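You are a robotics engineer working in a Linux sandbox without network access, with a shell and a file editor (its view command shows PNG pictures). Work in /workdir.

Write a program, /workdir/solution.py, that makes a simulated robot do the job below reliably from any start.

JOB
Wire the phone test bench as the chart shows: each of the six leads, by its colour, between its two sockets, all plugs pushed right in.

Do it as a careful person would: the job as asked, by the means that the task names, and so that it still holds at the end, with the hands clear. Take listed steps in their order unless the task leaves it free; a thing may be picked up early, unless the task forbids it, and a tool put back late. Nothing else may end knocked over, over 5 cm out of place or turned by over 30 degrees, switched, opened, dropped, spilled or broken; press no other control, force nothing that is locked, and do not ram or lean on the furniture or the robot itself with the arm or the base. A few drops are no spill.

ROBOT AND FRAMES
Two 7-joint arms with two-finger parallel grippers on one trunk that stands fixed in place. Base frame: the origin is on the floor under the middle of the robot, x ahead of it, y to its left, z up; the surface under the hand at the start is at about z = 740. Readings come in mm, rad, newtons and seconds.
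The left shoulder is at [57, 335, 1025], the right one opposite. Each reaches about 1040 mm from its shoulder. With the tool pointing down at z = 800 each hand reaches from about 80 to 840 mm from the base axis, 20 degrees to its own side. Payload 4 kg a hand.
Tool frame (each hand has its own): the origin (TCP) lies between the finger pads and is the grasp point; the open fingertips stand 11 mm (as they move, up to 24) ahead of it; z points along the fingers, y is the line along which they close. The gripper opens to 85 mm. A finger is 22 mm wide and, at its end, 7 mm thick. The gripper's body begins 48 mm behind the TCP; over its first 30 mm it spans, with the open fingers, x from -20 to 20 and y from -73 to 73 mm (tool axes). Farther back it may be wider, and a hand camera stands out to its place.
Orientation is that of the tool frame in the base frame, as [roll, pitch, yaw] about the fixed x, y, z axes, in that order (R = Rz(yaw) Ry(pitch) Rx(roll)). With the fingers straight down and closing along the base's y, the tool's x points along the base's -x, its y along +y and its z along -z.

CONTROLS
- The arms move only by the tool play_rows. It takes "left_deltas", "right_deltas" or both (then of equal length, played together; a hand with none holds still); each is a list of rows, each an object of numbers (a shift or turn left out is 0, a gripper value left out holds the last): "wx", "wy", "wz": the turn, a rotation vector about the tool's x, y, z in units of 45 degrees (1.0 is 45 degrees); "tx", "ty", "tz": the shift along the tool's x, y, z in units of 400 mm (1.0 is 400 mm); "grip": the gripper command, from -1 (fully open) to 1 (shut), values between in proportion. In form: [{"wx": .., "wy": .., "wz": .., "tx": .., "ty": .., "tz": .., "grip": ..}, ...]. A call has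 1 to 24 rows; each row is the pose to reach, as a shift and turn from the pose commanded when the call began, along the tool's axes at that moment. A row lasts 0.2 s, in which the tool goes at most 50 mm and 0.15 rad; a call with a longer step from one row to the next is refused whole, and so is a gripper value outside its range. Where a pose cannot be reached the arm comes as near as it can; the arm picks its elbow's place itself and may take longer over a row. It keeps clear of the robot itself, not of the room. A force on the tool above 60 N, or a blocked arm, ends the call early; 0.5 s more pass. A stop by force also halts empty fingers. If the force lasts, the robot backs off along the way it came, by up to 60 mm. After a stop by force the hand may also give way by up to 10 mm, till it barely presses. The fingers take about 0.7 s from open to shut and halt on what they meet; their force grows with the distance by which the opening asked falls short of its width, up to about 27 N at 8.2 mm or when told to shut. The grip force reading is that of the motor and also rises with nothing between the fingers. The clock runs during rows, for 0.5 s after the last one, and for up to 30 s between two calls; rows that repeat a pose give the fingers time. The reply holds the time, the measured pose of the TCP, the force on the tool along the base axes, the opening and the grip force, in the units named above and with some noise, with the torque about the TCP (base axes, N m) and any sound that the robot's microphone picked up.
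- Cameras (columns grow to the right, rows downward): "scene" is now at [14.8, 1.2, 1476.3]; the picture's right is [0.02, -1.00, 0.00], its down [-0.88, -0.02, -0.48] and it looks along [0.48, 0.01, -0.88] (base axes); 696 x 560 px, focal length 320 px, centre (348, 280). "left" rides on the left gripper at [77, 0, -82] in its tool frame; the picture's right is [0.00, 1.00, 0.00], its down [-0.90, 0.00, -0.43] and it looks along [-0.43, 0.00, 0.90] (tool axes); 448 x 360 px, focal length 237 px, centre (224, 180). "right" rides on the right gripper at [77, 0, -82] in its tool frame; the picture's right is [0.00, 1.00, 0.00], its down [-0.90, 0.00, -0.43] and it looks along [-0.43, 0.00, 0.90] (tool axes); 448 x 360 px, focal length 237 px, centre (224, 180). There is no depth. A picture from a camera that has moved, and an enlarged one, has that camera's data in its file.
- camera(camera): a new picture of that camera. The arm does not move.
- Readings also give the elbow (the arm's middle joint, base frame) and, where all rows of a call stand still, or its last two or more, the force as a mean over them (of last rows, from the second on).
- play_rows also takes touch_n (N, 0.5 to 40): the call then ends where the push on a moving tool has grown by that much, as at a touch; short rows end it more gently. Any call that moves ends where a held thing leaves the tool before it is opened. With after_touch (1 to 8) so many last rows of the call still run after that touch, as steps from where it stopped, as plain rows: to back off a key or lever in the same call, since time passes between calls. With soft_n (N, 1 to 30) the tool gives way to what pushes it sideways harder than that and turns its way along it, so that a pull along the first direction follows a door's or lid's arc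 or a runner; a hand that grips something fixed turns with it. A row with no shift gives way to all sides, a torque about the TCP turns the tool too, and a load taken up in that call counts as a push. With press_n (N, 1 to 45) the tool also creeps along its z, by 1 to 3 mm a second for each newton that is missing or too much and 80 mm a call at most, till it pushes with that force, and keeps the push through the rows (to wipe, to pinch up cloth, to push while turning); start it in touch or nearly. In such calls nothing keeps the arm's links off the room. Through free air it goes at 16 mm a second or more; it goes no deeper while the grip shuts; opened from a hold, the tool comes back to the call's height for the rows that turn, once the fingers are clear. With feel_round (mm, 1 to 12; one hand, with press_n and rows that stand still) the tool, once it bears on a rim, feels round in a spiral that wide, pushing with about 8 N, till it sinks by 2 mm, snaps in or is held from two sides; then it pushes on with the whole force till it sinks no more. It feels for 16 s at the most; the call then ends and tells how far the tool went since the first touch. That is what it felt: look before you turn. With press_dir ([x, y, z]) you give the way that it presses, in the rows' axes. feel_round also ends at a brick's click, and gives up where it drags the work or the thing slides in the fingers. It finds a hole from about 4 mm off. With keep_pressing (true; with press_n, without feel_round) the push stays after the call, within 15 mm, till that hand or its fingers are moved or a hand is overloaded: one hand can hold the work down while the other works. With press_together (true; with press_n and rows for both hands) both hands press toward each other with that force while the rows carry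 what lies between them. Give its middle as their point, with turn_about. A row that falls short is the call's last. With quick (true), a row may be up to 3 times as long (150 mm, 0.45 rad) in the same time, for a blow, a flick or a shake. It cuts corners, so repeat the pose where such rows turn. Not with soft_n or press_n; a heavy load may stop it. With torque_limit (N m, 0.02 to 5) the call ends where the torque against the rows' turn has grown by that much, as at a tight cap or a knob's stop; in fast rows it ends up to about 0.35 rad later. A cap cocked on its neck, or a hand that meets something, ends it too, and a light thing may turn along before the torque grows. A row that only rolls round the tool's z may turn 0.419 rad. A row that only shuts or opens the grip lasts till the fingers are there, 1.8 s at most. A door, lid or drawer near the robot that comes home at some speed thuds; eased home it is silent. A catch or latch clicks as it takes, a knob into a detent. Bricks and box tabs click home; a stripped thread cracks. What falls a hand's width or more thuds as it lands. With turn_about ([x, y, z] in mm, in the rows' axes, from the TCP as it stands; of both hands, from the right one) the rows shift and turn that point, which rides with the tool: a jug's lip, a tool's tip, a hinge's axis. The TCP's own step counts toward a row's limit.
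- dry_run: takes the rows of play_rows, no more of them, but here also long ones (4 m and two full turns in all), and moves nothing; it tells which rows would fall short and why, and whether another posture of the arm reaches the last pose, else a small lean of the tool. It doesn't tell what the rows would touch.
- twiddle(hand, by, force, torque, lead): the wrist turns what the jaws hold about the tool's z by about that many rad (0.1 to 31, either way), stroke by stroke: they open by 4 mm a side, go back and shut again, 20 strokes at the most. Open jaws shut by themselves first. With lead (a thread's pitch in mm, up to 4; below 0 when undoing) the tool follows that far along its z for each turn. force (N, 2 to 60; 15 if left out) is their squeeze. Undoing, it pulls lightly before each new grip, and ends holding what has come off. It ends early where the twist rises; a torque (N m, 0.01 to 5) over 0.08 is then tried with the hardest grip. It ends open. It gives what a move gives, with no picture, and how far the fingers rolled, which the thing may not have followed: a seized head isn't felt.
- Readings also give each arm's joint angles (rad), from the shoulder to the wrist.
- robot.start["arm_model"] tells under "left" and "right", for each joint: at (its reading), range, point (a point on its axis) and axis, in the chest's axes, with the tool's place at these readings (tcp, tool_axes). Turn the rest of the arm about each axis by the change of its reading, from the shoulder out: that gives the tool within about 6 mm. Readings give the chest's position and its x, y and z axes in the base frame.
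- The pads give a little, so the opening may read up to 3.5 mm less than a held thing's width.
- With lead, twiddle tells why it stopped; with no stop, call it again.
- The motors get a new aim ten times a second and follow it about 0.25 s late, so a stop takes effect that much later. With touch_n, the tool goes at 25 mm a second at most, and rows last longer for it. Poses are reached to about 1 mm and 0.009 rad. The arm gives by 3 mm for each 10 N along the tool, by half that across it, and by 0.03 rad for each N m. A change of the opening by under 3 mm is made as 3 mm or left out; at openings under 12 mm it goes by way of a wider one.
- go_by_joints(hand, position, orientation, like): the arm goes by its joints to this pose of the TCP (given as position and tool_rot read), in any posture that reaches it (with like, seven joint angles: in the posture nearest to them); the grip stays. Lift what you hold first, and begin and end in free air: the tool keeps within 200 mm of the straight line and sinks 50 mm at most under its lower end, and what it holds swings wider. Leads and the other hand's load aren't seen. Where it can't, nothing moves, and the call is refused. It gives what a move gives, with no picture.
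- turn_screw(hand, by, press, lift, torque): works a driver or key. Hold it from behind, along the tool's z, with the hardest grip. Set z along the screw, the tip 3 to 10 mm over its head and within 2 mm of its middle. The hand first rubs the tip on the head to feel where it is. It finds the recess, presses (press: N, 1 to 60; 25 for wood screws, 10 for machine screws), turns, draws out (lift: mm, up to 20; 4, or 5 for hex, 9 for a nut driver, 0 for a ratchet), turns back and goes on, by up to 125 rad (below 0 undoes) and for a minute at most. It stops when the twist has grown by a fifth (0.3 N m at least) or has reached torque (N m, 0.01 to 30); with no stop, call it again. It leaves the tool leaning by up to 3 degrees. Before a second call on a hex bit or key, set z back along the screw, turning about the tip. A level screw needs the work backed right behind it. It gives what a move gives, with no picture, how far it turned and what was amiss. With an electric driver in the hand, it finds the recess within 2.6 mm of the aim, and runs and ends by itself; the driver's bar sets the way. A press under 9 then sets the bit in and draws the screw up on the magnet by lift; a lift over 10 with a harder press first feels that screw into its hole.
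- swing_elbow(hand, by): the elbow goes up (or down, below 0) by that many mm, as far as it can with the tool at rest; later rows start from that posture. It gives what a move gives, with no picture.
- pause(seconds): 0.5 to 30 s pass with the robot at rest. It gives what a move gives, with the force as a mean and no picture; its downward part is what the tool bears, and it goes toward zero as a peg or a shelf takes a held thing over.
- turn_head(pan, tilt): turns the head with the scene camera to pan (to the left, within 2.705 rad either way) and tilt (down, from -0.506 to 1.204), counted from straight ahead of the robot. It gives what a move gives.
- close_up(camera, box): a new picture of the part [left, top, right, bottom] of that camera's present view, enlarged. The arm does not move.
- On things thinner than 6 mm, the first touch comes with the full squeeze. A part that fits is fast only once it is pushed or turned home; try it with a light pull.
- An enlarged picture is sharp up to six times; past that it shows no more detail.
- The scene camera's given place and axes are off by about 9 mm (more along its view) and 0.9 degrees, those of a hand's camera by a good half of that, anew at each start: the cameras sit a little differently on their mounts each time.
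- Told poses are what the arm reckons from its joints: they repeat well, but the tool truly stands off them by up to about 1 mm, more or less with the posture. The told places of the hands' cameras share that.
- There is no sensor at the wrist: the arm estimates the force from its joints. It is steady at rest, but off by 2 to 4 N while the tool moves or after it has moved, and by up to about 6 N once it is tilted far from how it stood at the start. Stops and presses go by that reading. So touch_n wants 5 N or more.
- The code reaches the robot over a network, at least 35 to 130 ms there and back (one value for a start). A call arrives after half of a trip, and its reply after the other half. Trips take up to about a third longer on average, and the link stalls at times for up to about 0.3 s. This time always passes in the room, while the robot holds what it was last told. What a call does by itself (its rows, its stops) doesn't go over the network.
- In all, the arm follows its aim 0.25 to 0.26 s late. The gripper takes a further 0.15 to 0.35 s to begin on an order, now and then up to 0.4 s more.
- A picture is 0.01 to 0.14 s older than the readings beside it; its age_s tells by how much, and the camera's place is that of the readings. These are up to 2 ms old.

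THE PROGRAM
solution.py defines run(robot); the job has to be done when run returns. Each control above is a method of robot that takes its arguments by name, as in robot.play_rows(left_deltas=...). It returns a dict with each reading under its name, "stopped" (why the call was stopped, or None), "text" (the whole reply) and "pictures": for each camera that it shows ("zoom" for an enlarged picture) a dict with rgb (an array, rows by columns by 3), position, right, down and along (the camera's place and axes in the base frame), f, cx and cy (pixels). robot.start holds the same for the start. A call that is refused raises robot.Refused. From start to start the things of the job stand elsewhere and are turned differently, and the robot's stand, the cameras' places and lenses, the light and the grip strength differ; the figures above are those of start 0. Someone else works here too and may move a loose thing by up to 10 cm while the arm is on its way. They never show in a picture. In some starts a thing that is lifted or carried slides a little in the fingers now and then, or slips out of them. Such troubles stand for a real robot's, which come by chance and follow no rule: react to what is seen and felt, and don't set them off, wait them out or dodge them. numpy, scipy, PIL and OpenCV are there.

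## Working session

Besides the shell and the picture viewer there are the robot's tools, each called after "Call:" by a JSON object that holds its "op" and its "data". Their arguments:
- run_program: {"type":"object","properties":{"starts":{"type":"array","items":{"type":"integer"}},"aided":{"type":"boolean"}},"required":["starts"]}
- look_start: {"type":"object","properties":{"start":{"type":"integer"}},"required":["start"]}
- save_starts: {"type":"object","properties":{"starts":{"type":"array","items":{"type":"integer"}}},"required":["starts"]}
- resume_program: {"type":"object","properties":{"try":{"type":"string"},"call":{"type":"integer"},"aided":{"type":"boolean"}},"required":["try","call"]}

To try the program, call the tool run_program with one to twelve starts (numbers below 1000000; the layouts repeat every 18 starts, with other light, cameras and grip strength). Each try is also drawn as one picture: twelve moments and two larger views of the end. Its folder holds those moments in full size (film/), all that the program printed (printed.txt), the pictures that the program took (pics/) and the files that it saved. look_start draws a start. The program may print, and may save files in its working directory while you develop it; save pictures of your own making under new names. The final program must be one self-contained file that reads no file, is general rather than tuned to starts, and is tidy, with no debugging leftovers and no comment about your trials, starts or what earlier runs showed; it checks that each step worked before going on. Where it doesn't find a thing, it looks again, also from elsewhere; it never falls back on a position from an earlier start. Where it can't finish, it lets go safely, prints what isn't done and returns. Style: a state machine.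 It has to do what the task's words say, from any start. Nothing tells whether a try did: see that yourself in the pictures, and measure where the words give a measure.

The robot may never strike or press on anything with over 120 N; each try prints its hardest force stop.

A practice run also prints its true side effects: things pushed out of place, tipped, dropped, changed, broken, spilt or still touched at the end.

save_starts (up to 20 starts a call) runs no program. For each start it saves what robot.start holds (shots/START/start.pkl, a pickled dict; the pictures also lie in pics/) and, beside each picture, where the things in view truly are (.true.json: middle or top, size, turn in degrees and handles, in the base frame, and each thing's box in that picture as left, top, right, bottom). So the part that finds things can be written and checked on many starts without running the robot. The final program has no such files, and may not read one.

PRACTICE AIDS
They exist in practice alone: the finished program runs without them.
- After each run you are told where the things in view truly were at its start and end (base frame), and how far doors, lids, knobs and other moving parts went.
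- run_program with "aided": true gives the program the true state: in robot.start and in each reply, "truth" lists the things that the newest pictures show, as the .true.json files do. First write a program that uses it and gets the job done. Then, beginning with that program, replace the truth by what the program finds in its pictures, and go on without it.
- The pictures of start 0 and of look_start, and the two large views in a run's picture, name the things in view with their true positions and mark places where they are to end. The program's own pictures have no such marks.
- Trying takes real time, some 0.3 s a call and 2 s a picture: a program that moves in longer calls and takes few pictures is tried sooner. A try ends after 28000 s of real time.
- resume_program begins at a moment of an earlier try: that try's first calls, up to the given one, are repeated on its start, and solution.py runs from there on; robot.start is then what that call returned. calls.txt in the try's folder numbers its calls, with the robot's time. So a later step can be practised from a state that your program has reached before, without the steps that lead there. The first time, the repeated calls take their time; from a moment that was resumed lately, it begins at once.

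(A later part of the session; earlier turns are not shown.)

```bash
cd /workdir/dev; ls -la . src; wc -l src/*.py; cat src/10_base.py src/20_arm.py
```

```text
.:
total 140636
drwxr-xr-x 3 agent agent      4096 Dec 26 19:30 .
drwxr-xr-x 7 agent agent      4096 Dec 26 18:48 ..
-rw-r--r-- 1 agent agent      2170 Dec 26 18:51 an1.py
-rw-r--r-- 1 agent agent      4405 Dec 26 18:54 ba0.py
-rw-r--r-- 1 agent agent       535 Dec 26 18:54 cal0.pkl
-rw-r--r-- 1 agent agent      1170 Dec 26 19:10 dbg.py
-rw-r--r-- 1 agent agent      1061 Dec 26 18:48 e1.py
-rw-r--r-- 1 agent agent      1618 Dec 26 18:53 e2.py
-rw-r--r-- 1 agent agent       375 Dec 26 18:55 e3.py
-rw-r--r-- 1 agent agent      1033 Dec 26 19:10 e4.py
-rw-r--r-- 1 agent agent      4099 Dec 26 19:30 e5.py
-rw-r--r-- 1 agent agent      1749 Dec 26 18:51 kin0.py
-rw-r--r-- 1 agent agent      3241 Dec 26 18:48 lib0.py
-rw-r--r-- 1 agent agent      3318 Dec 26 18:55 lib1.py
-rw-r--r-- 1 agent agent       824 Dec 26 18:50 mont.py
-rw-r--r-- 1 agent agent      1019 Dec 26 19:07 replay.py
drwxr-xr-x 2 agent agent      4096 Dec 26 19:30 src
-rw-r--r-- 1 agent agent 143880262 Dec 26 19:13 survey.pkl
-rw-r--r-- 1 agent agent       409 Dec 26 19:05 t1.py
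-rw-r--r-- 1 agent agent       599 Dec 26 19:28 t10.py
-rw-r--r-- 1 agent agent       744 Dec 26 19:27 t11.py
-rw-r--r-- 1 agent agent       726 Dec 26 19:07 t2.py
-rw-r--r-- 1 agent agent       715 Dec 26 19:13 t3.py
-rw-r--r-- 1 agent agent       676 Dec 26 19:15 t4.py
-rw-r--r-- 1 agent agent      1519 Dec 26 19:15 t5.py
-rw-r--r-- 1 agent agent      1314 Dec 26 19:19 t6.py
-rw-r--r-- 1 agent agent       338 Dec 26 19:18 t7.py
-rw-r--r-- 1 agent agent      1066 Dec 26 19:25 t8.py
-rw-r--r-- 1 agent agent      1614 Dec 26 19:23 t9.py
-rw-r--r-- 1 agent agent      1230 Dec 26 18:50 vis0.py

src:
total 80
drwxr-xr-x 2 agent agent  4096 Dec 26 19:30 .
drwxr-xr-x 3 agent agent  4096 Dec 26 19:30 ..
-rw-r--r-- 1 agent agent  8288 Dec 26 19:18 10_base.py
-rw-r--r-- 1 agent agent 13975 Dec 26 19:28 20_arm.py
-rw-r--r-- 1 agent agent  9885 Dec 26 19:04 30_bench.py
-rw-r--r-- 1 agent agent  7087 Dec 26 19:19 40_plugs.py
-rw-r--r-- 1 agent agent  7053 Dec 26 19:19 45_table.py
-rw-r--r-- 1 agent agent  6252 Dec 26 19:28 50_plan.py
-rw-r--r-- 1 agent agent  6137 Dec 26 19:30 55_hand.py
  208 src/10_base.py
  273 src/20_arm.py
  182 src/30_bench.py
  128 src/40_plugs.py
  126 src/45_table.py
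  118 src/50_plan.py
  106 src/55_hand.py
 1141 total
"""Wire the phone test bench: six leads, twelve plugs, one plug at a time.

The sockets face up and the plugs lie flat.  A plug is therefore taken by its
sides with the hand leaning back over its cord, turned upright, and pushed in
with the hand leaning the other way.  Lengths are in mm, in the base frame
unless a name says otherwise.
"""
from collections import namedtuple
from itertools import product

import cv2
import numpy as np
from scipy import ndimage, sparse
from scipy.optimize import least_squares
from scipy.sparse.csgraph import dijkstra
from scipy.spatial.transform import Rotation

# ---------------------------------------------------------------- the equipment

X, Y, Z = np.eye(3)
TABLE_Z = 740.0

# A plug's frame: origin in the middle of the body's front face, x towards the
# tip, y across its width, z through its thickness.
Shape = namedtuple("Shape", "length width height bevel pin pin_width pin_height")
SHAPES = {
    "banana": Shape(28.0, 11.0, 11.0, 1.8, 16.0, 4.0, 4.0),
    "usb_a": Shape(26.0, 16.0, 9.0, 0.6, 9.0, 12.0, 4.5),
    "usb_c": Shape(26.0, 13.0, 9.0, 0.6, 7.0, 8.4, 2.6),
}
NECK = 9.0   # the length of the sleeve between a plug's body and its cord

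# The bench's frame: origin on the table under the row of sockets, y along the row.
Socket = namedtuple("Socket", "kind y z")
SOCKETS = {
    "earth point": Socket("banana", 335.0, 30.0),
    "supply earth": Socket("banana", 245.0, 64.0),
    "supply minus": Socket("banana", 207.0, 64.0),
    "supply plus": Socket("banana", 169.0, 64.0),
    "supply usb": Socket("usb_a", 128.0, 64.0),
    "meter in": Socket("banana", 39.0, 46.0),
    "meter out": Socket("banana", -9.0, 46.0),
    "tester in": Socket("usb_a", -94.0, 31.5),
    "tester out": Socket("usb_a", -136.0, 31.5),
    "phone plus": Socket("banana", -223.0, 33.0),
    "phone minus": Socket("banana", -265.0, 33.0),
    "phone usb": Socket("usb_c", -319.0, 33.0),
}
Case = namedtuple("Case", "right left back height paint")
CASES = [
    Case(308, 362, 45, 30, (70, 130, 85)),
    Case(104, 266, 125, 64, (205, 205, 195)),
    Case(-32, 62, 105, 46, (70, 70, 72)),
    Case(-156, -75, 65, 32, (100, 80, 160)),
    Case(-352, -198, 125, 33, (120, 125, 132)),
]
CASE_FRONT = -17.0
TABLE_EDGE = -265.0
TABLE_PAINT = (185, 152, 108)

# The wiring chart: each lead's two sockets, and the length of its cord.
Lead = namedtuple("Lead", "sockets length")
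CHART = {
    "green": Lead(("earth point", "supply earth"), 250.0),
    "red": Lead(("supply plus", "meter in"), 270.0),
    "white": Lead(("supply usb", "tester in"), 345.0),
    "yellow": Lead(("meter out", "phone plus"), 355.0),
    "blue": Lead(("tester out", "phone usb"), 315.0),
    "black": Lead(("supply minus", "phone minus"), 590.0),
}
COLOUR_OF = {socket: colour for colour, lead in CHART.items() for socket in lead.sockets}


class Trouble(Exception):
    """A step did not work; the state machine decides how to go on."""


# --------------------------------------------------------------------- geometry

def unit(v):
    v = np.asarray(v, float)
    return v / (np.linalg.norm(v, axis=-1, keepdims=True) + 1e-12)


def turn(axis, degrees):
    return Rotation.from_rotvec(np.radians(degrees) * unit(axis)).as_matrix()


def axes_from(x, z):
    """Right-handed axes with this x, and z as near to the given one as can be."""
    x = unit(x)
    y = unit(np.cross(z, x))
    return np.column_stack([x, y, np.cross(x, y)])


def rotation_vector(matrix):
    v = np.stack([matrix[..., 2, 1] - matrix[..., 1, 2], matrix[..., 0, 2] - matrix[..., 2, 0],
                  matrix[..., 1, 0] - matrix[..., 0, 1]], -1)
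    cosine = np.trace(matrix, axis1=-2, axis2=-1) - 1
    return unit(v) * np.arctan2(np.linalg.norm(v, axis=-1), cosine)[..., None]


class Pose:
    """A position p and axes R."""

    def __init__(self, p, R):
        self.p, self.R = np.asarray(p, float), np.asarray(R, float)

    def __matmul__(self, other):
        return Pose(self.p + self.R @ other.p, self.R @ other.R)

    def __add__(self, shift):
        return Pose(self.p + shift, self.R)

    def inverse(self):
        return Pose(-self.R.T @ self.p, self.R.T)

    def at(self, *points):
        """Where a point, given as x, y, z, or an array of points of this frame is."""
        return self.p + np.asarray(points if len(points) == 3 else points[0], float) @ self.R.T

    def steps_to(self, other, stride, swing):
        """Evenly spaced poses up to the other one, or that many if swing is None."""
        twist = Rotation.from_matrix(self.R.T @ other.R).as_rotvec()
        count = stride if swing is None else int(np.ceil(max(
            np.linalg.norm(other.p - self.p) / stride, np.linalg.norm(twist) / swing, 1e-3)))
        shares = np.arange(1, count + 1) / count
        turns = Rotation.from_rotvec(shares[:, None] * twist).as_matrix()
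        return [Pose(self.p + s * (other.p - self.p), self.R @ T) for s, T in zip(shares, turns)]


DOWN = axes_from(-X, -Z)


# --------------------------------------------------------------------- pictures

class Picture:
    """A picture with its camera's pose, which can be set right by a calibration."""

    def __init__(self, data, error=np.zeros(6)):
        self.data = data
        self.rgb = np.asarray(data["rgb"])[..., :3]
        self.focal, self.centre = data["f"], np.array([data["cx"], data["cy"]])
        self.size = np.array(self.rgb.shape[1::-1])
        axes = np.column_stack([data["right"], data["down"], data["along"]])
        self.told = Pose(data["position"], Rotation.from_matrix(axes).as_matrix())
        self.pose = self.told @ Pose(error[:3], Rotation.from_rotvec(error[3:]).as_matrix())

    def project(self, points):
        local = (np.asarray(points, float) - self.pose.p) @ self.pose.R
        return self.focal * local[..., :2] / np.maximum(local[..., 2:], 1.0) + self.centre

    def shows(self, points, border=0.0):
        pixels = self.project(points)
        return np.all((pixels > border) & (pixels < self.size - border), axis=-1)

    def mm_per_pixel(self, point):
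        return (point - self.pose.p) @ self.pose.R[:, 2] / self.focal

    def sample(self, points, image=None):
        """The image's values where a two-dimensional array of points appears."""
        return sample(self.rgb if image is None else image, self.project(points))


def sample(image, pixels):
    where = (pixels - 0.5).astype(np.float32)
    return cv2.remap(image, where, None, cv2.INTER_LINEAR, borderMode=cv2.BORDER_REPLICATE)


def level_grid(corner, size, step):
    """Points of a level rectangle; the first index runs along x, the second along y."""
    xs, ys = np.arange(0, size[0] + 1e-6, step), np.arange(0, size[1] + 1e-6, step)
    return corner + xs[:, None, None] * X + ys[None, :, None] * Y


def edge_field(image, blur, floor):
    """Each pixel's edge direction as (cos 2a, sin 2a), of length near 1 on a clear edge."""
    smooth = cv2.GaussianBlur(np.sqrt(image.astype(np.float32)), (0, 0), blur)
    down, right = np.gradient(smooth, axis=(0, 1))
    field = np.stack([(right ** 2 - down ** 2).sum(-1), (2 * right * down).sum(-1)], -1)
    return field / (np.linalg.norm(field, axis=-1, keepdims=True) + floor)


class Cameras:
    """Takes pictures and keeps what is known of each camera's mounting error."""

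    def __init__(self, robot):
        self.robot = robot
        self.error = {name: np.zeros(6) for name in ("scene", "left", "right")}
        self.gain = {name: np.ones(3) for name in self.error}

    def whole(self, name):
        return Picture(self.robot.camera(camera=name)["pictures"][name], self.error[name])

    def enlarge(self, name, view, points):
        """A close-up of the part of that camera's present view that holds the points."""
        pixels = view.project(points)
        low, high = pixels.min(0), pixels.max(0)
        half = view.size * np.clip(np.max((high - low) / view.size), 1 / 6, 1) / 2
        middle = np.clip((low + high) / 2, half, view.size - half)
        box = [round(float(v), 1) for v in np.r_[middle - half, middle + half]]
        return Picture(self.robot.close_up(camera=name, box=box)["pictures"]["zoom"], self.error[name])


def cube_round(point, half):
    return point + np.array(list(product((-1, 1), repeat=3))) * half


# ------------------------------------------------------------- arms and the room

FINGER_END = 23.5     # how far the nearly shut fingertips stand ahead of the TCP
FINGER_HALF = 11.0    # half a finger's width
PARKING = np.array([-1.1, 0.3, -0.6, 1.4, 0.17, 1.5, 1.3])   # out of the head camera's way
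JOINT_ROOM = np.array([1.0, 1.0, 1.0, 2.5, 1.0, 1.5, 1.0])   # weights of the joints' margins


def hand_balls(gap):
    """Balls (x, y, z, radius) in the tool frame that cover the hand; the fingertips first."""
    half = gap / 2
    fingers = [(7, half + 4, 19.5, 4), (6, half + 7, 10, 6.5), (6, half + 7, -5, 7),
               (6, half + 11, -22, 10), (4, half + 25, -27, 10), (5, half / 2 + 42, -46, 13),
               (4, half / 4 + 55, -66, 12)]
    balls = [(sx * x, sy * y, z, r) for x, y, z, r in fingers for sx in (-1, 1) for sy in (-1, 1)]
    for side in (-1, 1):
        balls += [(0, 20 * side, -66, 22), (-44, 9 * side, -92, 14), (-44, 9 * side, -110, 14),
                  (56, 24 * side, -152, 28)]
    balls += [(0, 0, -95, 34), (0, 0, -125, 39), (0, 0, -165, 41), (0, 0, -210, 46), (0, 0, -255, 48),
              (81, 0, -98, 19), (55, 0, -113, 11)]
    return np.array(balls, float)


class Chain:
    """An arm's kinematics, for one posture or for an array of them."""

    def __init__(self, start, name):
        model = start["arm_model"][name]
        chest = Pose(start["chest position"], np.array(start["chest axes"]).T)
        self.rest, self.limits = np.array(model["at"]), np.array(model["range"])
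        self.points, self.axes = chest.at(model["point"]), unit(np.array(model["axis"]) @ chest.R.T)
        self.tool = chest @ Pose(model["tcp"], Rotation.from_matrix(np.array(model["tool_axes"]).T).as_matrix())
        self.cross = np.array([np.cross(axis, -np.eye(3)) for axis in self.axes])

    def forward(self, q):
        """The tool's position and axes, and each joint's point and axis."""
        change = (np.asarray(q, float) - self.rest)[..., None, None]
        turns = np.eye(3) + np.sin(change) * self.cross + (1 - np.cos(change)) * (self.cross @ self.cross)
        R = np.broadcast_to(np.eye(3), change.shape[:-3] + (3, 3))
        shift, points, axes = 0.0, [], []
        for i in range(7):
            points.append(R @ self.points[i] + shift)
            axes.append(R @ self.axes[i])
            R = R @ turns[..., i, :, :]
            shift = points[-1] - R @ self.points[i]
        return R @ self.tool.p + shift, R @ self.tool.R, np.stack(points, -2), np.stack(axes, -2)

    def solve(self, q, p, R, rounds, bounded=False):
        """Least joint motion to a pose, as the arm does it: postures, and how far they miss."""
        for _ in range(rounds):
            at, axes_now, points, axes = self.forward(q)
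            columns = np.concatenate([np.cross(axes, at[..., None, :] - points) / 300, axes], -1)
            miss = np.concatenate([(p - at) / 300, rotation_vector(R @ axes_now.swapaxes(-1, -2))], -1)
            normal = columns.swapaxes(-1, -2) @ columns + 5e-4 * np.eye(6)
            step = (columns @ np.linalg.solve(normal, miss[..., None]))[..., 0]
            q = q + step / np.maximum(1, 2 * np.abs(step).max(-1, keepdims=True))
            if bounded:
                q = np.clip(q, *self.limits.T)
        return q, np.linalg.norm(miss, axis=-1)

    def margin(self, q):
        """How far a posture is from the joints' ends and from a straight elbow (rad)."""
        room = np.minimum(q - self.limits[:, 0], self.limits[:, 1] - q) * JOINT_ROOM
        return np.minimum(room.min(-1), q[..., 3] - 0.3)

    def balls(self, q):
        """Balls that cover the upper arm and the forearm."""
        points = self.forward(q)[2]
        shoulder, elbow, wrist = points[..., 1:2, :], points[..., 3:4, :], points[..., 5:6, :]
        shares = np.array([[0.35], [0.68], [1.0]])
        centres = np.concatenate([shoulder + shares * (elbow - shoulder), elbow + shares * (wrist - elbow)], -2)
        return centres, np.full(6, 58.0)


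class Room:
    """What hands and arms have to keep clear of, as boxes (low corner, high corner)."""

    def __init__(self):
        self.boxes = np.array([[(-90, -90, 0), (90, 90, 1600)]], float)

    def furnish(self, origin, plugged):
        """Put in the instruments, the standing plugs, the chart and the next workplaces."""
        boxes = [[(CASE_FRONT, c.right, 0), (c.back, c.left, c.height)] for c in CASES]
        boxes += [[(78, 108, 0), (108, 166, 80)], [(40, -352, 0), (125, -198, 47)],
                  [(170, -1500, 0), (500, -620, 320)], [(150, 560, 0), (500, 1500, 320)],
                  [(TABLE_EDGE, 545, 0), (500, 1500, 50)], [(-90, 590, 0), (500, 1500, 230)],
                  [(-110, -1500, 0), (500, -600, 80)]]
        boxes += [[(125 + step, -310, 0), (500, 340, 50 + 1.75 * step)] for step in range(0, 150, 30)]
        for name in plugged:
            socket = SOCKETS[name]
            boxes.append([(-6, socket.y - 8, 0), (6, socket.y + 8, socket.z + 42)])
        self.boxes = np.concatenate([self.boxes[:1], np.array(boxes, float) + origin])

    def clearance(self, centres, radii, table=True):
        """The least gap between the balls (last axis but one of centres) and the room."""
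        flat = centres.reshape(-1, 3)
        low, high = flat.min(0) - radii.max() - 60, flat.max(0) + radii.max() + 60
        gaps = centres[..., 2] - TABLE_Z if table else np.full(centres.shape[:-1], 1e3)
        for box in self.boxes[np.all((self.boxes[:, 0] < high) & (self.boxes[:, 1] > low), axis=1)]:
            outside = np.maximum(np.maximum(box[0] - centres, centres - box[1]), 0)
            gaps = np.minimum(gaps, np.sqrt((outside ** 2).sum(-1)))
        return (gaps - radii).min(-1)

    def hand_clearance(self, p, R, gap):
        """The same for a hand at these poses; its fingers may come down to the table."""
        balls = hand_balls(gap)
        centres = p[..., None, :] + balls[:, :3] @ R.swapaxes(-1, -2)
        return np.minimum(self.clearance(centres[..., :12, :], balls[:12, 3], table=False),
                          self.clearance(centres[..., 12:, :], balls[12:, 3]))


class Arm:
    """One arm: its readings, the pose last commanded, and its moves."""

    def __init__(self, robot, name, room, cameras):
        self.robot, self.name, self.room, self.cameras = robot, name, room, cameras
        self.side = 1 if name == "left" else -1
        self.chain = Chain(robot.start, name)
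        self.reading = robot.start
        self.aim = self.pose
        self.first_picture = robot.start["pictures"][name]
        self.mount = self.pose.inverse() @ Picture(self.first_picture).told
        self.other = None
        self.parked = False

    @property
    def pose(self):
        rot = Rotation.from_euler("xyz", self.reading[self.name + "_tool_rot"])
        return Pose(self.reading[self.name + "_position"], rot.as_matrix())

    @property
    def joints(self):
        return np.array(self.reading[self.name + "_joint angles"])

    @property
    def gap(self):
        return self.reading[self.name + "_finger_gap"]

    @property
    def force(self):
        return np.array(self.reading[self.name + "_wrist_force"])

    def play(self, poses, gap=None, **options):
        """Go through the poses, one a row; returns why the arm stopped short, or None."""
        for first in range(0, len(poses), 20):
            part, rows = poses[first:first + 20], []
            for pose in part:
                step = self.aim.inverse() @ pose
                values = np.r_[step.p / 400, Rotation.from_matrix(step.R).as_rotvec() / (np.pi / 4)]
                rows.append(dict(zip(("tx", "ty", "tz", "wx", "wy", "wz"), map(float, values))))
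                if gap is not None:
                    rows[-1]["grip"] = float(np.clip(1 - gap / 42.5, -1, 1))
            self.reading = self.robot.play_rows(**{self.name + "_deltas": rows}, **options)
            self.parked = False
            self.aim = self.pose if self.reading["stopped"] else part[-1]
            if self.reading["stopped"]:
                return self.reading["stopped"]
        return None

    def rows_through(self, stations, stride, swing):
        poses = [self.aim]
        for station in stations:
            poses += poses[-1].steps_to(station, stride, swing)
        return poses[1:]

    def move(self, *stations, stride=30.0, swing=0.12, rest=1, gap=None):
        """Move in straight lines through free air, and make sure of having arrived."""
        stop = self.play(self.rows_through(stations, stride, swing) + [stations[-1]] * rest, gap)
        if stop or np.linalg.norm(self.pose.p - stations[-1].p) > 8:
            self.aim = self.pose
            raise Trouble(f"the {self.name} arm did not arrive: {stop}")

    def set_gap(self, gap):
        self.play([self.aim], gap)

    def look(self, points):
        """A close-up of the points from the hand's camera, and the tool's pose in it."""
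        camera = self.pose @ self.mount
        view = dict(self.first_picture, position=camera.p, **dict(zip(("right", "down", "along"), camera.R.T)))
        picture = self.cameras.enlarge(self.name, Picture(view, self.cameras.error[self.name]), points)
        return picture, picture.told @ self.mount.inverse()

    def body_clearance(self, q):
        """The least gap between the arm's links and the room or the other arm."""
        centres, radii = self.chain.balls(q)
        p, R = self.chain.forward(q)[:2]
        hand = p[..., None, :] + np.array([[0, 0, -60.0], [0, 0, -170]]) @ R.swapaxes(-1, -2)
        others = np.vstack([self.other.chain.balls(self.other.joints)[0], self.other.chain.points[:2],
                            self.other.pose.at([(0, 0, -30), (0, 0, -160)])])
        apart = np.linalg.norm(np.concatenate([centres, hand], -2)[..., None, :] - others, axis=-1)
        return np.minimum(self.room.clearance(centres, radii), apart.min((-1, -2)) - 140)

    def postures(self, p, R, count):
        """Up to count elbow-up postures for each pose: the postures and their poses' indices."""
        rng = np.random.default_rng(count)
        seeds = rng.uniform([-1.2, 0.4, -1.7, 1.0, -2.6, -1.6, -2.6], [1.2, 1.4, 0.7, 2.3, 2.6, 1.6, 2.6],
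                            (len(p) * count, 7))
        index = np.repeat(np.arange(len(p)), count)
        q, miss = self.chain.solve(seeds, p[index], R[index], 14, True)
        elbow = self.chain.forward(q)[2][:, 3]
        good = (miss < 2e-3) & (q[:, 1] > 0.15) & (np.abs(q[:, 2]) < 2.0) & (self.chain.margin(q) > 0.08)
        good &= (elbow[:, 2] > TABLE_Z + 270) & (elbow[:, 1] * self.side > 0)
        return q[good], index[good]

    def swing_is_clear(self, start, end):
        """Whether going by the joints from one posture to another keeps off the room."""
        q = start + np.linspace(0, 1, 25)[:, None] * (end - start)
        p, R = self.chain.forward(q)[:2]
        hand = self.room.hand_clearance(p, R, 40.0)
        lowest = min(p[0, 2], p[-1, 2], TABLE_Z + 200) - 15
        return (hand.min() > min(hand[0], hand[-1], 30) - 8 and p[:, 2].min() > lowest
                and self.body_clearance(q).min() > 0)

    def swing(self, posture, depth=0):
        """Go by the joints, in several legs where the arm refuses a long one."""
        p, R = self.chain.forward(posture)[:2]
        angles = Rotation.from_matrix(R).as_euler("xyz")
        try:
            self.reading = self.robot.go_by_joints(hand=self.name, position=p.tolist(),
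                                                   orientation=angles.tolist(), like=posture.tolist())
        except self.robot.Refused as refusal:
            if depth == 3:
                raise Trouble(f"the {self.name} arm refuses: {refusal}") from None
            self.swing((self.joints + posture) / 2, depth + 1)
            self.swing(posture, depth + 1)
            return
        self.parked = False
        self.aim = self.pose if self.reading["stopped"] else Pose(p, R)
        if self.reading["stopped"]:
            raise Trouble(f"the {self.name} arm was stopped: {self.reading['stopped']}")

    def raised(self, posture):
        """The posture after lifting the hand to well above everything on the table."""
        p, R = self.chain.forward(posture)[:2]
        for height in np.linspace(p[2], max(p[2], TABLE_Z + 300), 6):
            higher, miss = self.chain.solve(posture, np.r_[p[:2], height], R, 4)
            if miss > 0.01 or self.chain.margin(higher) < 0.03:
                break
            posture = higher
        return posture

    def travel(self, posture):
        """Go to a posture through free air, by the first way that is clear."""
        here, high_here, high_there = self.joints, self.raised(self.joints), self.raised(posture)
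        tucked = (high_here + high_there) / 2 - np.array([0, 0.45, 0, 0, 0, 0, 0])
        for way in ([], [high_there], [high_here], [high_here, high_there], [high_here, tucked, high_there]):
            legs = [here] + way + [posture]
            if all(self.swing_is_clear(a, b) for a, b in zip(legs, legs[1:])):
                for leg in legs[1:]:
                    if np.abs(leg - self.joints).max() > 0.02:
                        self.swing(leg)
                return
        raise Trouble(f"no clear way for the {self.name} arm")

    def reach(self, pose):
        """Travel to a pose in the handiest posture; False if there is none."""
        q = self.postures(pose.p[None], pose.R[None], 60)[0]
        q = q[self.body_clearance(q) > 15] if len(q) else q
        if not len(q) or self.room.hand_clearance(pose.p, pose.R, 85.0) < 25:
            return False
        effort = np.abs(q - self.joints).max(1) - 2 * np.minimum(self.chain.margin(q), 0.3)
        try:
            self.travel(q[np.argmin(effort)])
        except Trouble:
            return False
        return True

    def park(self):
        if not self.parked:
            self.travel(PARKING)
            self.parked = True
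```

```bash
cd /workdir/dev; cat src/30_bench.py src/40_plugs.py src/45_table.py
```

```text
# -------------------------------------------------------------------- the bench

def socket_outline(kind):
    """Points, normals and part numbers of a socket's collar and of its metal rim."""
    if kind == "banana":
        angles = np.arange(40) * np.pi / 20
        normals = np.tile(np.column_stack([np.cos(angles), np.sin(angles)]), (2, 1))
        return normals * np.repeat([8.45, 3.2], 40)[:, None], normals, np.repeat([0, 2], 40)
    rim = (3.5, 7.3) if kind == "usb_a" else (2.55, 5.45)
    points, normals, parts = [], [], []
    for (part, half), axis, sign in product(enumerate(((7.0, 11.3), rim)), (0, 1), (-1, 1)):
        along, across = np.eye(2)[1 - axis], sign * np.eye(2)[axis]
        for share in np.linspace(-0.8, 0.8, 10):
            points.append((across + share * along) * half)
            normals.append(across)
            parts.append(2 * part + axis)
    return np.array(points), np.array(normals), np.array(parts)


def socket_response(picture, place, kind, reach, step):
    """How well a socket's outline fits at each level shift of up to reach from the place."""
    points, normals, _ = socket_outline(kind)
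    half = int(13 / step)
    margin = reach + half * step
    patch = picture.sample(level_grid(place - margin * (X + Y), (2 * margin, 2 * margin), step))
    field = edge_field(patch, 1.1, 0.03)
    stamp = np.zeros((2 * half + 1, 2 * half + 1, 2), np.float32)
    cells = np.round(points / step).astype(int) + half
    doubled = np.column_stack([normals[:, 1] ** 2 - normals[:, 0] ** 2, 2 * normals[:, 0] * normals[:, 1]])
    np.add.at(stamp, (cells[:, 0], cells[:, 1]), doubled / len(points))
    return cv2.matchTemplate(field, stamp, cv2.TM_CCORR)


def centre_socket(picture, place, kind):
    """The exact middle of a socket that is nearly at the place, or None if it is not clear."""
    points, normals, parts = socket_outline(kind)
    image = cv2.GaussianBlur(picture.rgb.astype(np.float32), (0, 0), 0.7)
    offsets = np.linspace(-1.2, 1.2, 33)
    design = np.column_stack([normals, np.eye(4)[parts]])
    for _ in range(2):
        lines = np.pad(points[:, None] + normals[:, None] * offsets[:, None], ((0, 0), (0, 0), (0, 1)))
        change = np.diff(picture.sample(place + lines, image), axis=1)
        edges = np.where(parts[:, None] < 2, np.linalg.norm(change, axis=-1), np.maximum(-change[..., 2], 0))
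        peaks = np.maximum(edges - 0.6 * edges.max(1, keepdims=True), 0) + 1e-9
        found = peaks @ (offsets[1:] + offsets[:-1]) / 2 / peaks.sum(1)
        weights = np.ones(len(points))
        for _ in range(5):
            fit = np.linalg.lstsq(design * weights[:, None], found * weights, rcond=None)[0]
            weights = 1 / np.hypot(1, (found - design @ fit) / 0.12)
        place = place + np.r_[fit[:2], 0]
    return place if np.median(np.abs(found - design @ fit)) < 0.2 else None


class Bench:
    """Where the row of sockets is.  Sightings of it also calibrate the three cameras."""

    def __init__(self, cameras):
        self.cameras = cameras
        self.origin, self.yaw = None, 0.0
        self.offsets = np.zeros((len(SOCKETS), 3))
        self.sightings = []
        self.misfit = None

    def place(self, name):
        return self.places(self.origin, self.yaw, self.offsets)[list(SOCKETS).index(name)]

    @staticmethod
    def places(origin, yaw, offsets):
        layout = np.array([(0, socket.y, socket.z) for socket in SOCKETS.values()])
        return origin + (layout + offsets) @ turn(Z, yaw).T

    def find_roughly(self, picture):
        """Match the instruments' colours in a view from the head."""
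        step, corner, inset = 3.0, np.array([300.0, -650, TABLE_Z + 35]), np.array([70.0, 400, 35])
        view = picture.sample(level_grid(corner, (650, 1300), step)).astype(np.float32)
        model = level_grid(-inset, (170, 810), step)
        paint = np.broadcast_to(np.float32(TABLE_PAINT), model.shape).copy()
        for case in CASES:
            paint[(model[..., 0] > CASE_FRONT - 15) & (model[..., 0] < case.back)
                  & (model[..., 1] > case.right) & (model[..., 1] < case.left)] = case.paint

        def hues(image):
            logs = np.log(image + 10)
            return logs - 0.7 * logs.mean(-1, keepdims=True)

        match = cv2.matchTemplate(hues(view), hues(paint), cv2.TM_CCOEFF_NORMED)
        cell = np.unravel_index(match.argmax(), match.shape)
        if match.max() < 0.4:
            raise Trouble("the bench is not in view")
        self.origin = corner + np.r_[np.array(cell) * step, 0] + inset * (1, 1, -1)

    def sight(self, camera, picture, reach):
        """Find the sockets in a picture, first all together, then each by itself."""
        step = 0.4
        names = [name for name in SOCKETS if picture.shows(cube_round(self.place(name), (11, 13, 0))).all()]
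        if len(names) < 2:
            return 0
        maps = [socket_response(picture, self.place(n), SOCKETS[n].kind, reach, step) for n in names]
        loose = [ndimage.maximum_filter(m, 13) for m in maps]
        spread = np.array([SOCKETS[name].y for name in names])
        spread = (spread - spread.mean()) / max(np.ptp(spread), 1) / step
        best = None
        for stretch, slant in product((0, -6, 6, -12, 12, -18, 18), (0, -6, 6, -12, 12)):
            shifts = np.round(np.outer(spread, (slant, stretch))).astype(int)
            total = sum(ndimage.shift(m, -s, order=0) for m, s in zip(loose, shifts))
            total = ndimage.uniform_filter(total, 7)
            if best is None or total.max() > best[0]:
                best = total.max(), np.array(np.unravel_index(total.argmax(), total.shape)) + shifts
        count = 0
        for name, response, cell in zip(names, maps, best[1]):
            low = np.clip(cell - 10, 0, len(response) - 1)
            window = response[low[0]:low[0] + 21, low[1]:low[1] + 21]
            peak = low + np.unravel_index(window.argmax(), window.shape)
            place = centre_socket(picture, self.place(name) + np.r_[peak * step - reach, 0], SOCKETS[name].kind)
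            if window.max() > 0.4 and place is not None:
                self.sightings.append((camera, list(SOCKETS).index(name), picture, picture.project(place)))
                count += 1
        if count:
            self.adjust()
        return count

    def adjust(self):
        """Fit the cameras' errors and the sockets' places to all sightings."""
        names = list(self.cameras.error)
        camera = np.array([names.index(s[0]) for s in self.sightings])
        socket = np.array([s[1] for s in self.sightings])
        p, R = (np.array([getattr(s[2].told, part) for s in self.sightings]) for part in "pR")
        seen = np.array([(s[3] - s[2].centre) / s[2].focal for s in self.sightings])
        spread = np.array([[7, 7, 14, 0.012, 0.012, 0.012]] + [[4, 4, 9, 0.007, 0.007, 0.007]] * 2)
        noise = np.where(camera == 0, 0.5, 0.25)[:, None]

        def misses(values):
            errors = values[:18].reshape(3, 6) * spread
            points = self.places(values[18:21], values[21], values[22:].reshape(-1, 3))[socket]
            local = np.einsum("nij,ni->nj", R, points - p) - errors[camera, :3]
            local = Rotation.from_rotvec(-errors[camera, 3:]).apply(local)
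            return local[:, :2] - seen * local[:, 2:]

        def residuals(values):
            scaled = misses(values) / noise
            return np.r_[(scaled / (1 + (scaled / 3) ** 2) ** 0.25).ravel(), values[:18],
                         (values[20] - TABLE_Z) / 3, values[21] / 2, values[22:] / 0.3]

        errors = np.array([self.cameras.error[name] for name in names]) / spread
        values = least_squares(residuals, np.r_[errors.ravel(), self.origin, self.yaw, self.offsets.ravel()],
                               method="lm").x
        self.cameras.error = dict(zip(names, values[:18].reshape(3, 6) * spread))
        self.origin, self.yaw, self.offsets = values[18:21], values[21], values[22:].reshape(-1, 3)
        self.misfit = float(np.percentile(np.linalg.norm(misses(values), axis=1), 80))

    def survey_from_head(self):
        whole = self.cameras.whole("scene")
        self.find_roughly(whole)
        seen = 0
        for middle in (210, -210, 0):
            view = Picture(whole.data, self.cameras.error["scene"])
            picture = self.cameras.enlarge("scene", view, cube_round(self.origin + (0, middle, 45), (40, 165, 20)))
            seen += self.sight("scene", picture, 22)
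        if seen < 6:
            raise Trouble("the head's camera does not find the sockets")

    def survey_from_hand(self, arm):
        """Look at the sockets with the wrist turned in several ways, one view of each group."""
        groups = [[(210, 0, 0, 240), (170, 0, -12, 240), (130, -15, -20, 240)],
                  [(150, 55, -5, 230), (190, 45, -15, 230), (110, 30, -25, 230)],
                  [(-70, 0, -35, 230), (0, -25, -35, 230), (60, 0, -35, 230), (100, 0, -20, 230)],
                  [(90, -60, -10, 290), (150, -50, -15, 290), (40, -45, -25, 290)],
                  [(-190, -35, -30, 240), (-130, -45, -35, 260), (-60, -40, -30, 260), (30, -20, -15, 240)]]
        good_views = 0
        for group in groups:
            for along, yaw, pitch, distance in group:
                target = self.origin + (0, along * arm.side, 50)
                axes = turn(Z, yaw * arm.side) @ turn(Y, pitch) @ DOWN @ arm.mount.R
                if arm.reach(Pose(target - distance * axes[:, 2], axes) @ arm.mount.inverse()):
                    arm.play([arm.aim] * 2)
                    picture = arm.look(cube_round(target, (20, 105, 15)))[0]
                    good_views += self.sight(arm.name, picture, 14 if good_views else 34) >= 2
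                    break
        if good_views < 3 or self.misfit > 1.0:
            raise Trouble(f"the {arm.name} camera does not find the sockets")


# --------------------------------------------------------------- seeing the plugs

# Colours as they look once the table top is balanced to TABLE_PAINT.
PAINTS = {
    "green": [(68, 157, 86), (25, 75, 32)],
    "red": [(211, 68, 62), (120, 30, 26)],
    "white": [(250, 245, 236), (170, 163, 152)],
    "yellow": [(226, 186, 53), (150, 118, 26)],
    "blue": [(69, 112, 199), (36, 58, 108)],
    "black": [(63, 62, 61), (25, 24, 23)],
    "room": [TABLE_PAINT, (100, 81, 57), (116, 152, 128), (148, 177, 197), (105, 89, 153), (215, 125, 50)],
}


def likenesses(image, gain):
    """For each lead, how much each pixel has its colour rather than any other (0 to 1)."""
    def features(rgb):
        r, g, b = np.moveaxis(np.log(np.float32(rgb) + 5), -1, 0)
        return np.stack([r - g, b - g, 0.1 * (r + g + b)], -1)

    seen = features(image * np.float32(gain))
    apart = {name: np.sqrt(np.min([((seen - f) ** 2).sum(-1) for f in features(paints)], axis=0))
             for name, paints in PAINTS.items()}
    result = {}
    for colour in CHART:
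        other = np.min([d for name, d in apart.items() if name != colour], axis=0)
        result[colour] = np.clip(2 * other / (other + apart[colour] + 0.02) - 0.5, 0, 1)
    return result


def plug_parts(kind):
    """The corners of a plug's three convex parts: body, metal tip and neck."""
    def ring(x, width, height, bevel):
        w, h = width / 2, height / 2
        return [(x, sy * y, sz * z) for y, z in ((w, h - bevel), (w - bevel, h)) for sy in (-1, 1) for sz in (-1, 1)]

    s = SHAPES[kind]
    body = ring(0, s.width, s.height, s.bevel) + ring(-s.length, s.width, s.height, s.bevel)
    if kind == "banana":
        tip = [p for x, d in ((0, 3.9), (s.pin - 3, 3.9), (s.pin, 1.6)) for p in ring(x, d, d, 0.29 * d)]
    else:
        tip = [p for x, less in ((0, 0), (s.pin - 1.5, 0), (s.pin, 1.4))
               for p in ring(x, s.pin_width - less, s.pin_height - less, 0.2)]
    return np.array(body), np.array(tip), np.array(ring(-s.length, 7, 7, 2) + ring(-s.length - NECK, 5, 5, 1.5))


def beyond_hull(points, corners):
    """How far points of a plane lie outside the convex hull of the corners (inside: below 0)."""
    hull = cv2.convexHull(np.float32(corners))[:, 0]
    normals = np.float32(unit((np.roll(hull, -1, 0) - hull)[:, ::-1] * (1, -1)))
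    return (np.tensordot(normals, np.float32(points), (1, -1)).T - (normals * hull).sum(1)).T.max(0)


class Sight:
    """One picture, made ready for fitting a plug of one colour."""

    def __init__(self, picture, colour, gain, covers=()):
        self.picture = picture
        self.tones = cv2.GaussianBlur(np.sqrt(picture.rgb.astype(np.float32)), (0, 0), 0.8)
        self.likeness = likenesses(self.tones ** 2, gain)[colour]
        self.covers = [picture.project(corners) for corners in covers]

    def outline(self, pose, parts):
        """Points of the body's and the tip's outline: in the plug's frame, their normals, their part."""
        pixels = [self.picture.project(pose.at(part)) for part in parts]
        spacing = 1.3 / self.picture.mm_per_pixel(pose.p)
        found = []
        for index in (0, 1):
            order = cv2.convexHull(np.float32(pixels[index]), returnPoints=False)[:, 0]
            along = pixels[index][np.roll(order, -1)] - pixels[index][order]
            counts = np.round(np.linalg.norm(along, axis=1) / spacing).astype(int)
            edge = np.repeat(np.arange(len(order)), counts)
            share = ((np.arange(len(edge)) - (np.cumsum(counts) - counts)[edge] + 0.5) / counts[edge])[:, None]
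            points = (1 - share) * parts[index][order[edge]] + share * parts[index][np.roll(order, -1)[edge]]
            normals = unit(along[edge][:, ::-1] * (1, -1))
            beyond = self.picture.project(pose.at(points)) + 0.3 * spacing * normals
            keep = np.all((beyond > 3) & (beyond < self.picture.size - 3), axis=1)
            for cover in pixels[:index] + pixels[index + 1:] + self.covers:
                keep &= beyond_hull(beyond, cover) > 0
            found.append((points[keep], normals[keep], np.full(keep.sum(), index)))
        return [np.concatenate(column) for column in zip(*found)]

    def edges(self, pose, parts, reach):
        """How far outward (mm) the edge is seen from each outline point, how clearly, and the slopes."""
        points, normals, part = self.outline(pose, parts)
        scale = self.picture.mm_per_pixel(pose.p)
        step = max(0.5 * scale, reach / 24)
        offsets = np.arange(-round(reach / step) - 5, round(reach / step) + 6) * step
        lines = self.picture.project(pose.at(points))[:, None] + normals[:, None] * offsets[:, None] / scale
        if not len(lines):
            return np.zeros(0), np.zeros(0), np.zeros((0, 6)), part
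        tones, likeness = sample(self.tones, lines), sample(self.likeness, lines)
        change = np.linalg.norm(tones[:, 6:-4] - tones[:, 4:-6], axis=-1) / min(2 * step / scale, 3)
        inside, outside = likeness[:, :-10], likeness[:, 10:]
        fitting = np.where(part[:, None] == 0, (0.1 + inside) * (1.1 - outside), 0.6)
        strength = np.sqrt(change) * fitting * np.exp(-0.5 * (offsets[5:-5] / (0.7 * reach)) ** 2)
        near = np.abs(np.arange(change.shape[1]) - strength.argmax(1)[:, None]) <= 3
        peak = np.maximum(change * near - 0.6 * (change * near).max(1, keepdims=True), 0) + 1e-9 * near
        clear = np.minimum(strength.max(1) / 0.45, 1)

        camera = self.picture.pose
        local = (pose.at(points) - camera.p) @ camera.R
        across = np.column_stack([normals, -(normals * local[:, :2]).sum(1) / local[:, 2]]) @ camera.R.T @ pose.R
        return peak @ offsets[5:-5] / peak.sum(1), clear, np.hstack([across, np.cross(points, across)]), part


def fit_plug(sights, kind, guess, spread, reaches):
    """Fit a plug's outline to the pictures.

    The spread tells how far it may be from the guess: along its three axes (mm)
    and about them (degrees).  Returns the pose, and the share of the body's
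    outline that is found again in the pictures.
    """
    parts, pose = plug_parts(kind), guess
    stiffness = np.diag(1 / np.r_[spread[:3], np.radians(spread[3:])] ** 2)
    for reach in reaches:
        found, clear, slopes, part = (np.concatenate(c) for c in zip(*[s.edges(pose, parts, reach) for s in sights]))
        if len(found) < 8:
            return guess, 0.0
        away = guess.inverse() @ pose
        drift, step = np.r_[away.p, rotation_vector(away.R)], np.zeros(6)
        for tolerance in (0.5, 0.3, 0.2, 0.15):
            weights = clear / (1 + ((found - slopes @ step) / (tolerance * reach)) ** 2) ** 2 / (0.5 * reach) ** 2
            step = np.linalg.solve(slopes.T * weights @ slopes + stiffness,
                                   slopes.T @ (weights * found) - stiffness @ drift)
        pose = pose @ Pose(step[:3], Rotation.from_rotvec(step[3:]).as_matrix())
    agrees = clear * np.exp(-0.5 * ((found - slopes @ step) / (0.35 * reach)) ** 2)
    return pose, float(agrees[part == 0].sum() / max((part == 0).sum(), 8))
# ------------------------------------------------------- the table seen from above

Plug = namedtuple("Plug", "colour kind pose score")
PLAN_CORNER, PLAN_SIZE = np.array([TABLE_EDGE + 2, -600, 6]), (480, 1160)


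def plug_stamp(outlines, colour):
    """Weights that add up to 1 on a plug whose body, tip and neck have these corners."""
    cells = np.moveaxis(np.mgrid[-35:36, -35:36], 0, -1)
    body, tip, neck = (beyond_hull(cells, corners) for corners in outlines)
    around = (body > 0) & (body < 4) & (tip > 0) & (neck > 0)
    body, tip, neck = body < -0.5, (tip < 0) & (body > 0), (neck < -0.5) & (body > 0)
    metal = 0.0 if colour == "white" else -0.2
    return np.float32(sum(weight * area / max(area.sum(), 1)
                          for weight, area in ((0.8, body), (0.2, neck), (-0.8, around), (metal, tip))))


class Table:
    """A plan of the table from the head's camera, 1 mm to the cell, with the leads on it."""

    def __init__(self, cameras, bench):
        self.cameras, self.bench = cameras, bench
        self.first = None
        self.corner = self.eye = self.likeness = None

    def look(self):
        self.corner = self.bench.origin + PLAN_CORNER
        grid = level_grid(self.corner, PLAN_SIZE, 1.0)
        whole = self.cameras.whole("scene")
        self.eye, plan = whole.pose.p, whole.sample(grid)
        for along in (350, -380, 0):
            picture = self.cameras.enlarge("scene", whole, cube_round(self.bench.origin + (-75, along, 10), (215, 200, 0)))
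            shown = picture.shows(grid, 3)
            plan[shown] = picture.sample(grid)[shown]
        self.cameras.gain["scene"] = TABLE_PAINT / np.median(plan[10:220, 170:1030], axis=(0, 1))
        plan = cv2.GaussianBlur(plan * np.float32(self.cameras.gain["scene"]), (0, 0), 0.6)
        if self.first is None:
            self.first = plan
        changed = cv2.GaussianBlur(np.abs(np.log((plan + 10) / (self.first + 10))).max(-1), (0, 0), 1) > 0.2
        open_table = (grid[..., 0] < self.bench.origin[0] + CASE_FRONT - 3) & (
            np.abs(grid[..., 1] - self.bench.origin[1]) < 490)
        self.likeness = {colour: likeness * (open_table | changed)
                         for colour, likeness in likenesses(plan, np.ones(3)).items()}

    def cell(self, points):
        """Where in the plan points appear, as (row, column)."""
        rays = np.asarray(points, float) - self.eye
        return (self.eye + rays * (self.corner[2] - self.eye[2]) / rays[..., 2:] - self.corner)[..., :2]

    def point(self, cell, height):
        """The point at this height over the table that appears in a cell."""
        ray = self.corner + np.r_[cell, 0] - self.eye
        return self.eye + ray * (self.bench.origin[2] + height - self.eye[2]) / ray[2]

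    def values(self, image, points):
        return ndimage.map_coordinates(image, np.moveaxis(self.cell(points), -1, 0), order=1)

    def resting_point(self, cell, half_height):
        """The same for something that lies on an instrument, if that is seen there, or on the table."""
        for case in CASES:
            x, y, _ = self.point(cell, case.height + half_height) - self.bench.origin
            if CASE_FRONT < x < case.back and case.right < y < case.left:
                return self.point(cell, case.height + half_height)
        return self.point(cell, half_height)

    def loose_plugs(self, colour, plugged):
        """The plugs of a lead that are in none of its sockets, as far as they are seen."""
        likeness = self.likeness[colour].copy()
        kinds = [SOCKETS[name].kind for name in CHART[colour].sockets if name not in plugged]
        for name in set(CHART[colour].sockets) & set(plugged):
            ends = self.cell(self.bench.place(name) + np.outer((0, 32), Z))[:, ::-1].astype(int)
            cv2.line(likeness, tuple(ends[0]), tuple(ends[1]), 0, 26)
        padded = np.pad(likeness, 48)
        blobs = cv2.GaussianBlur(likeness, (0, 0), 3.5)
        spots = []
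        for _ in range(5):
            row, column = np.unravel_index(blobs.argmax(), blobs.shape)
            if blobs.max() < 0.4:
                break
            cv2.circle(blobs, (int(column), int(row)), 24, 0, -1)
            patch = padded[row:row + 97, column:column + 97]
            spots.append({kind: self.match_plug(patch, np.array([row, column]), colour, kind) for kind in set(kinds)})
        best, best_total = [], 0
        for choice in product(range(len(spots) + 1), repeat=len(kinds)):
            plugs = [spots[i][kind] for i, kind in zip(choice, kinds) if i < len(spots) and spots[i][kind].score > 0.4]
            total = sum(plug.score for plug in plugs)
            if total > best_total and (len(plugs) < 2 or np.linalg.norm(plugs[0].pose.p - plugs[1].pose.p) > 10):
                best, best_total = plugs, total
        return best

    def match_plug(self, patch, cell, colour, kind):
        shape, parts, best = SHAPES[kind], plug_parts(kind), None
        middle = self.resting_point(cell, shape.height / 2)
        for heading in range(0, 360, 5):
            axes = turn(Z, heading)
            pose = Pose(middle + shape.length / 2 * axes[:, 0], axes)
            stamp = plug_stamp([self.cell(pose.at(part)) - cell for part in parts], colour)
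            match = cv2.matchTemplate(patch, stamp, cv2.TM_CCORR)
            if best is None or match.max() > best.score:
                shift = np.r_[np.unravel_index(match.argmax(), match.shape), 13] - 13
                best = Plug(colour, kind, pose + shift, float(match.max()))
        return best

    def trace(self, colour, ends):
        """The cells of a lead's cord between two points, in steps of 2 mm."""
        cost = 1 / (0.03 + cv2.GaussianBlur(self.likeness[colour], (0, 0), 1.0)[::2, ::2] ** 2)
        number = np.arange(cost.size).reshape(cost.shape)
        here = number[1:-1, 1:-1].ravel()
        ways = [(0, 1), (1, 0), (1, 1), (1, -1)]
        there = np.concatenate([here + rows * cost.shape[1] + columns for rows, columns in ways])
        here, lengths = np.tile(here, 4), np.repeat(np.linalg.norm(ways, axis=1), len(here))
        graph = sparse.csr_matrix((lengths * (cost.flat[here] + cost.flat[there]), (here, there)), (cost.size,) * 2)
        first, last = (number[tuple(np.clip(cell // 2, 1, np.array(cost.shape) - 2).astype(int))]
                       for cell in self.cell(ends))
        before = dijkstra(graph, directed=False, indices=last, return_predecessors=True)[1]
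        path = [first]
        while path[-1] != last:
            path.append(before[path[-1]])
        return 2 * np.column_stack(np.unravel_index(path, cost.shape))

    def lies_on(self, upper, lower, cords):
        """Whether one lead's cord or plug is seen across the cord of another."""
        cells = cords[lower]
        cells = np.vstack([cells, (cells[1:] + cells[:-1]) // 2])
        hidden = cells[self.likeness[upper][tuple(cells.T)] > self.likeness[lower][tuple(cells.T)] + 0.4]
        return bool(np.any(np.linalg.norm(hidden[:, None] - cords[upper], axis=-1) < 8))
```

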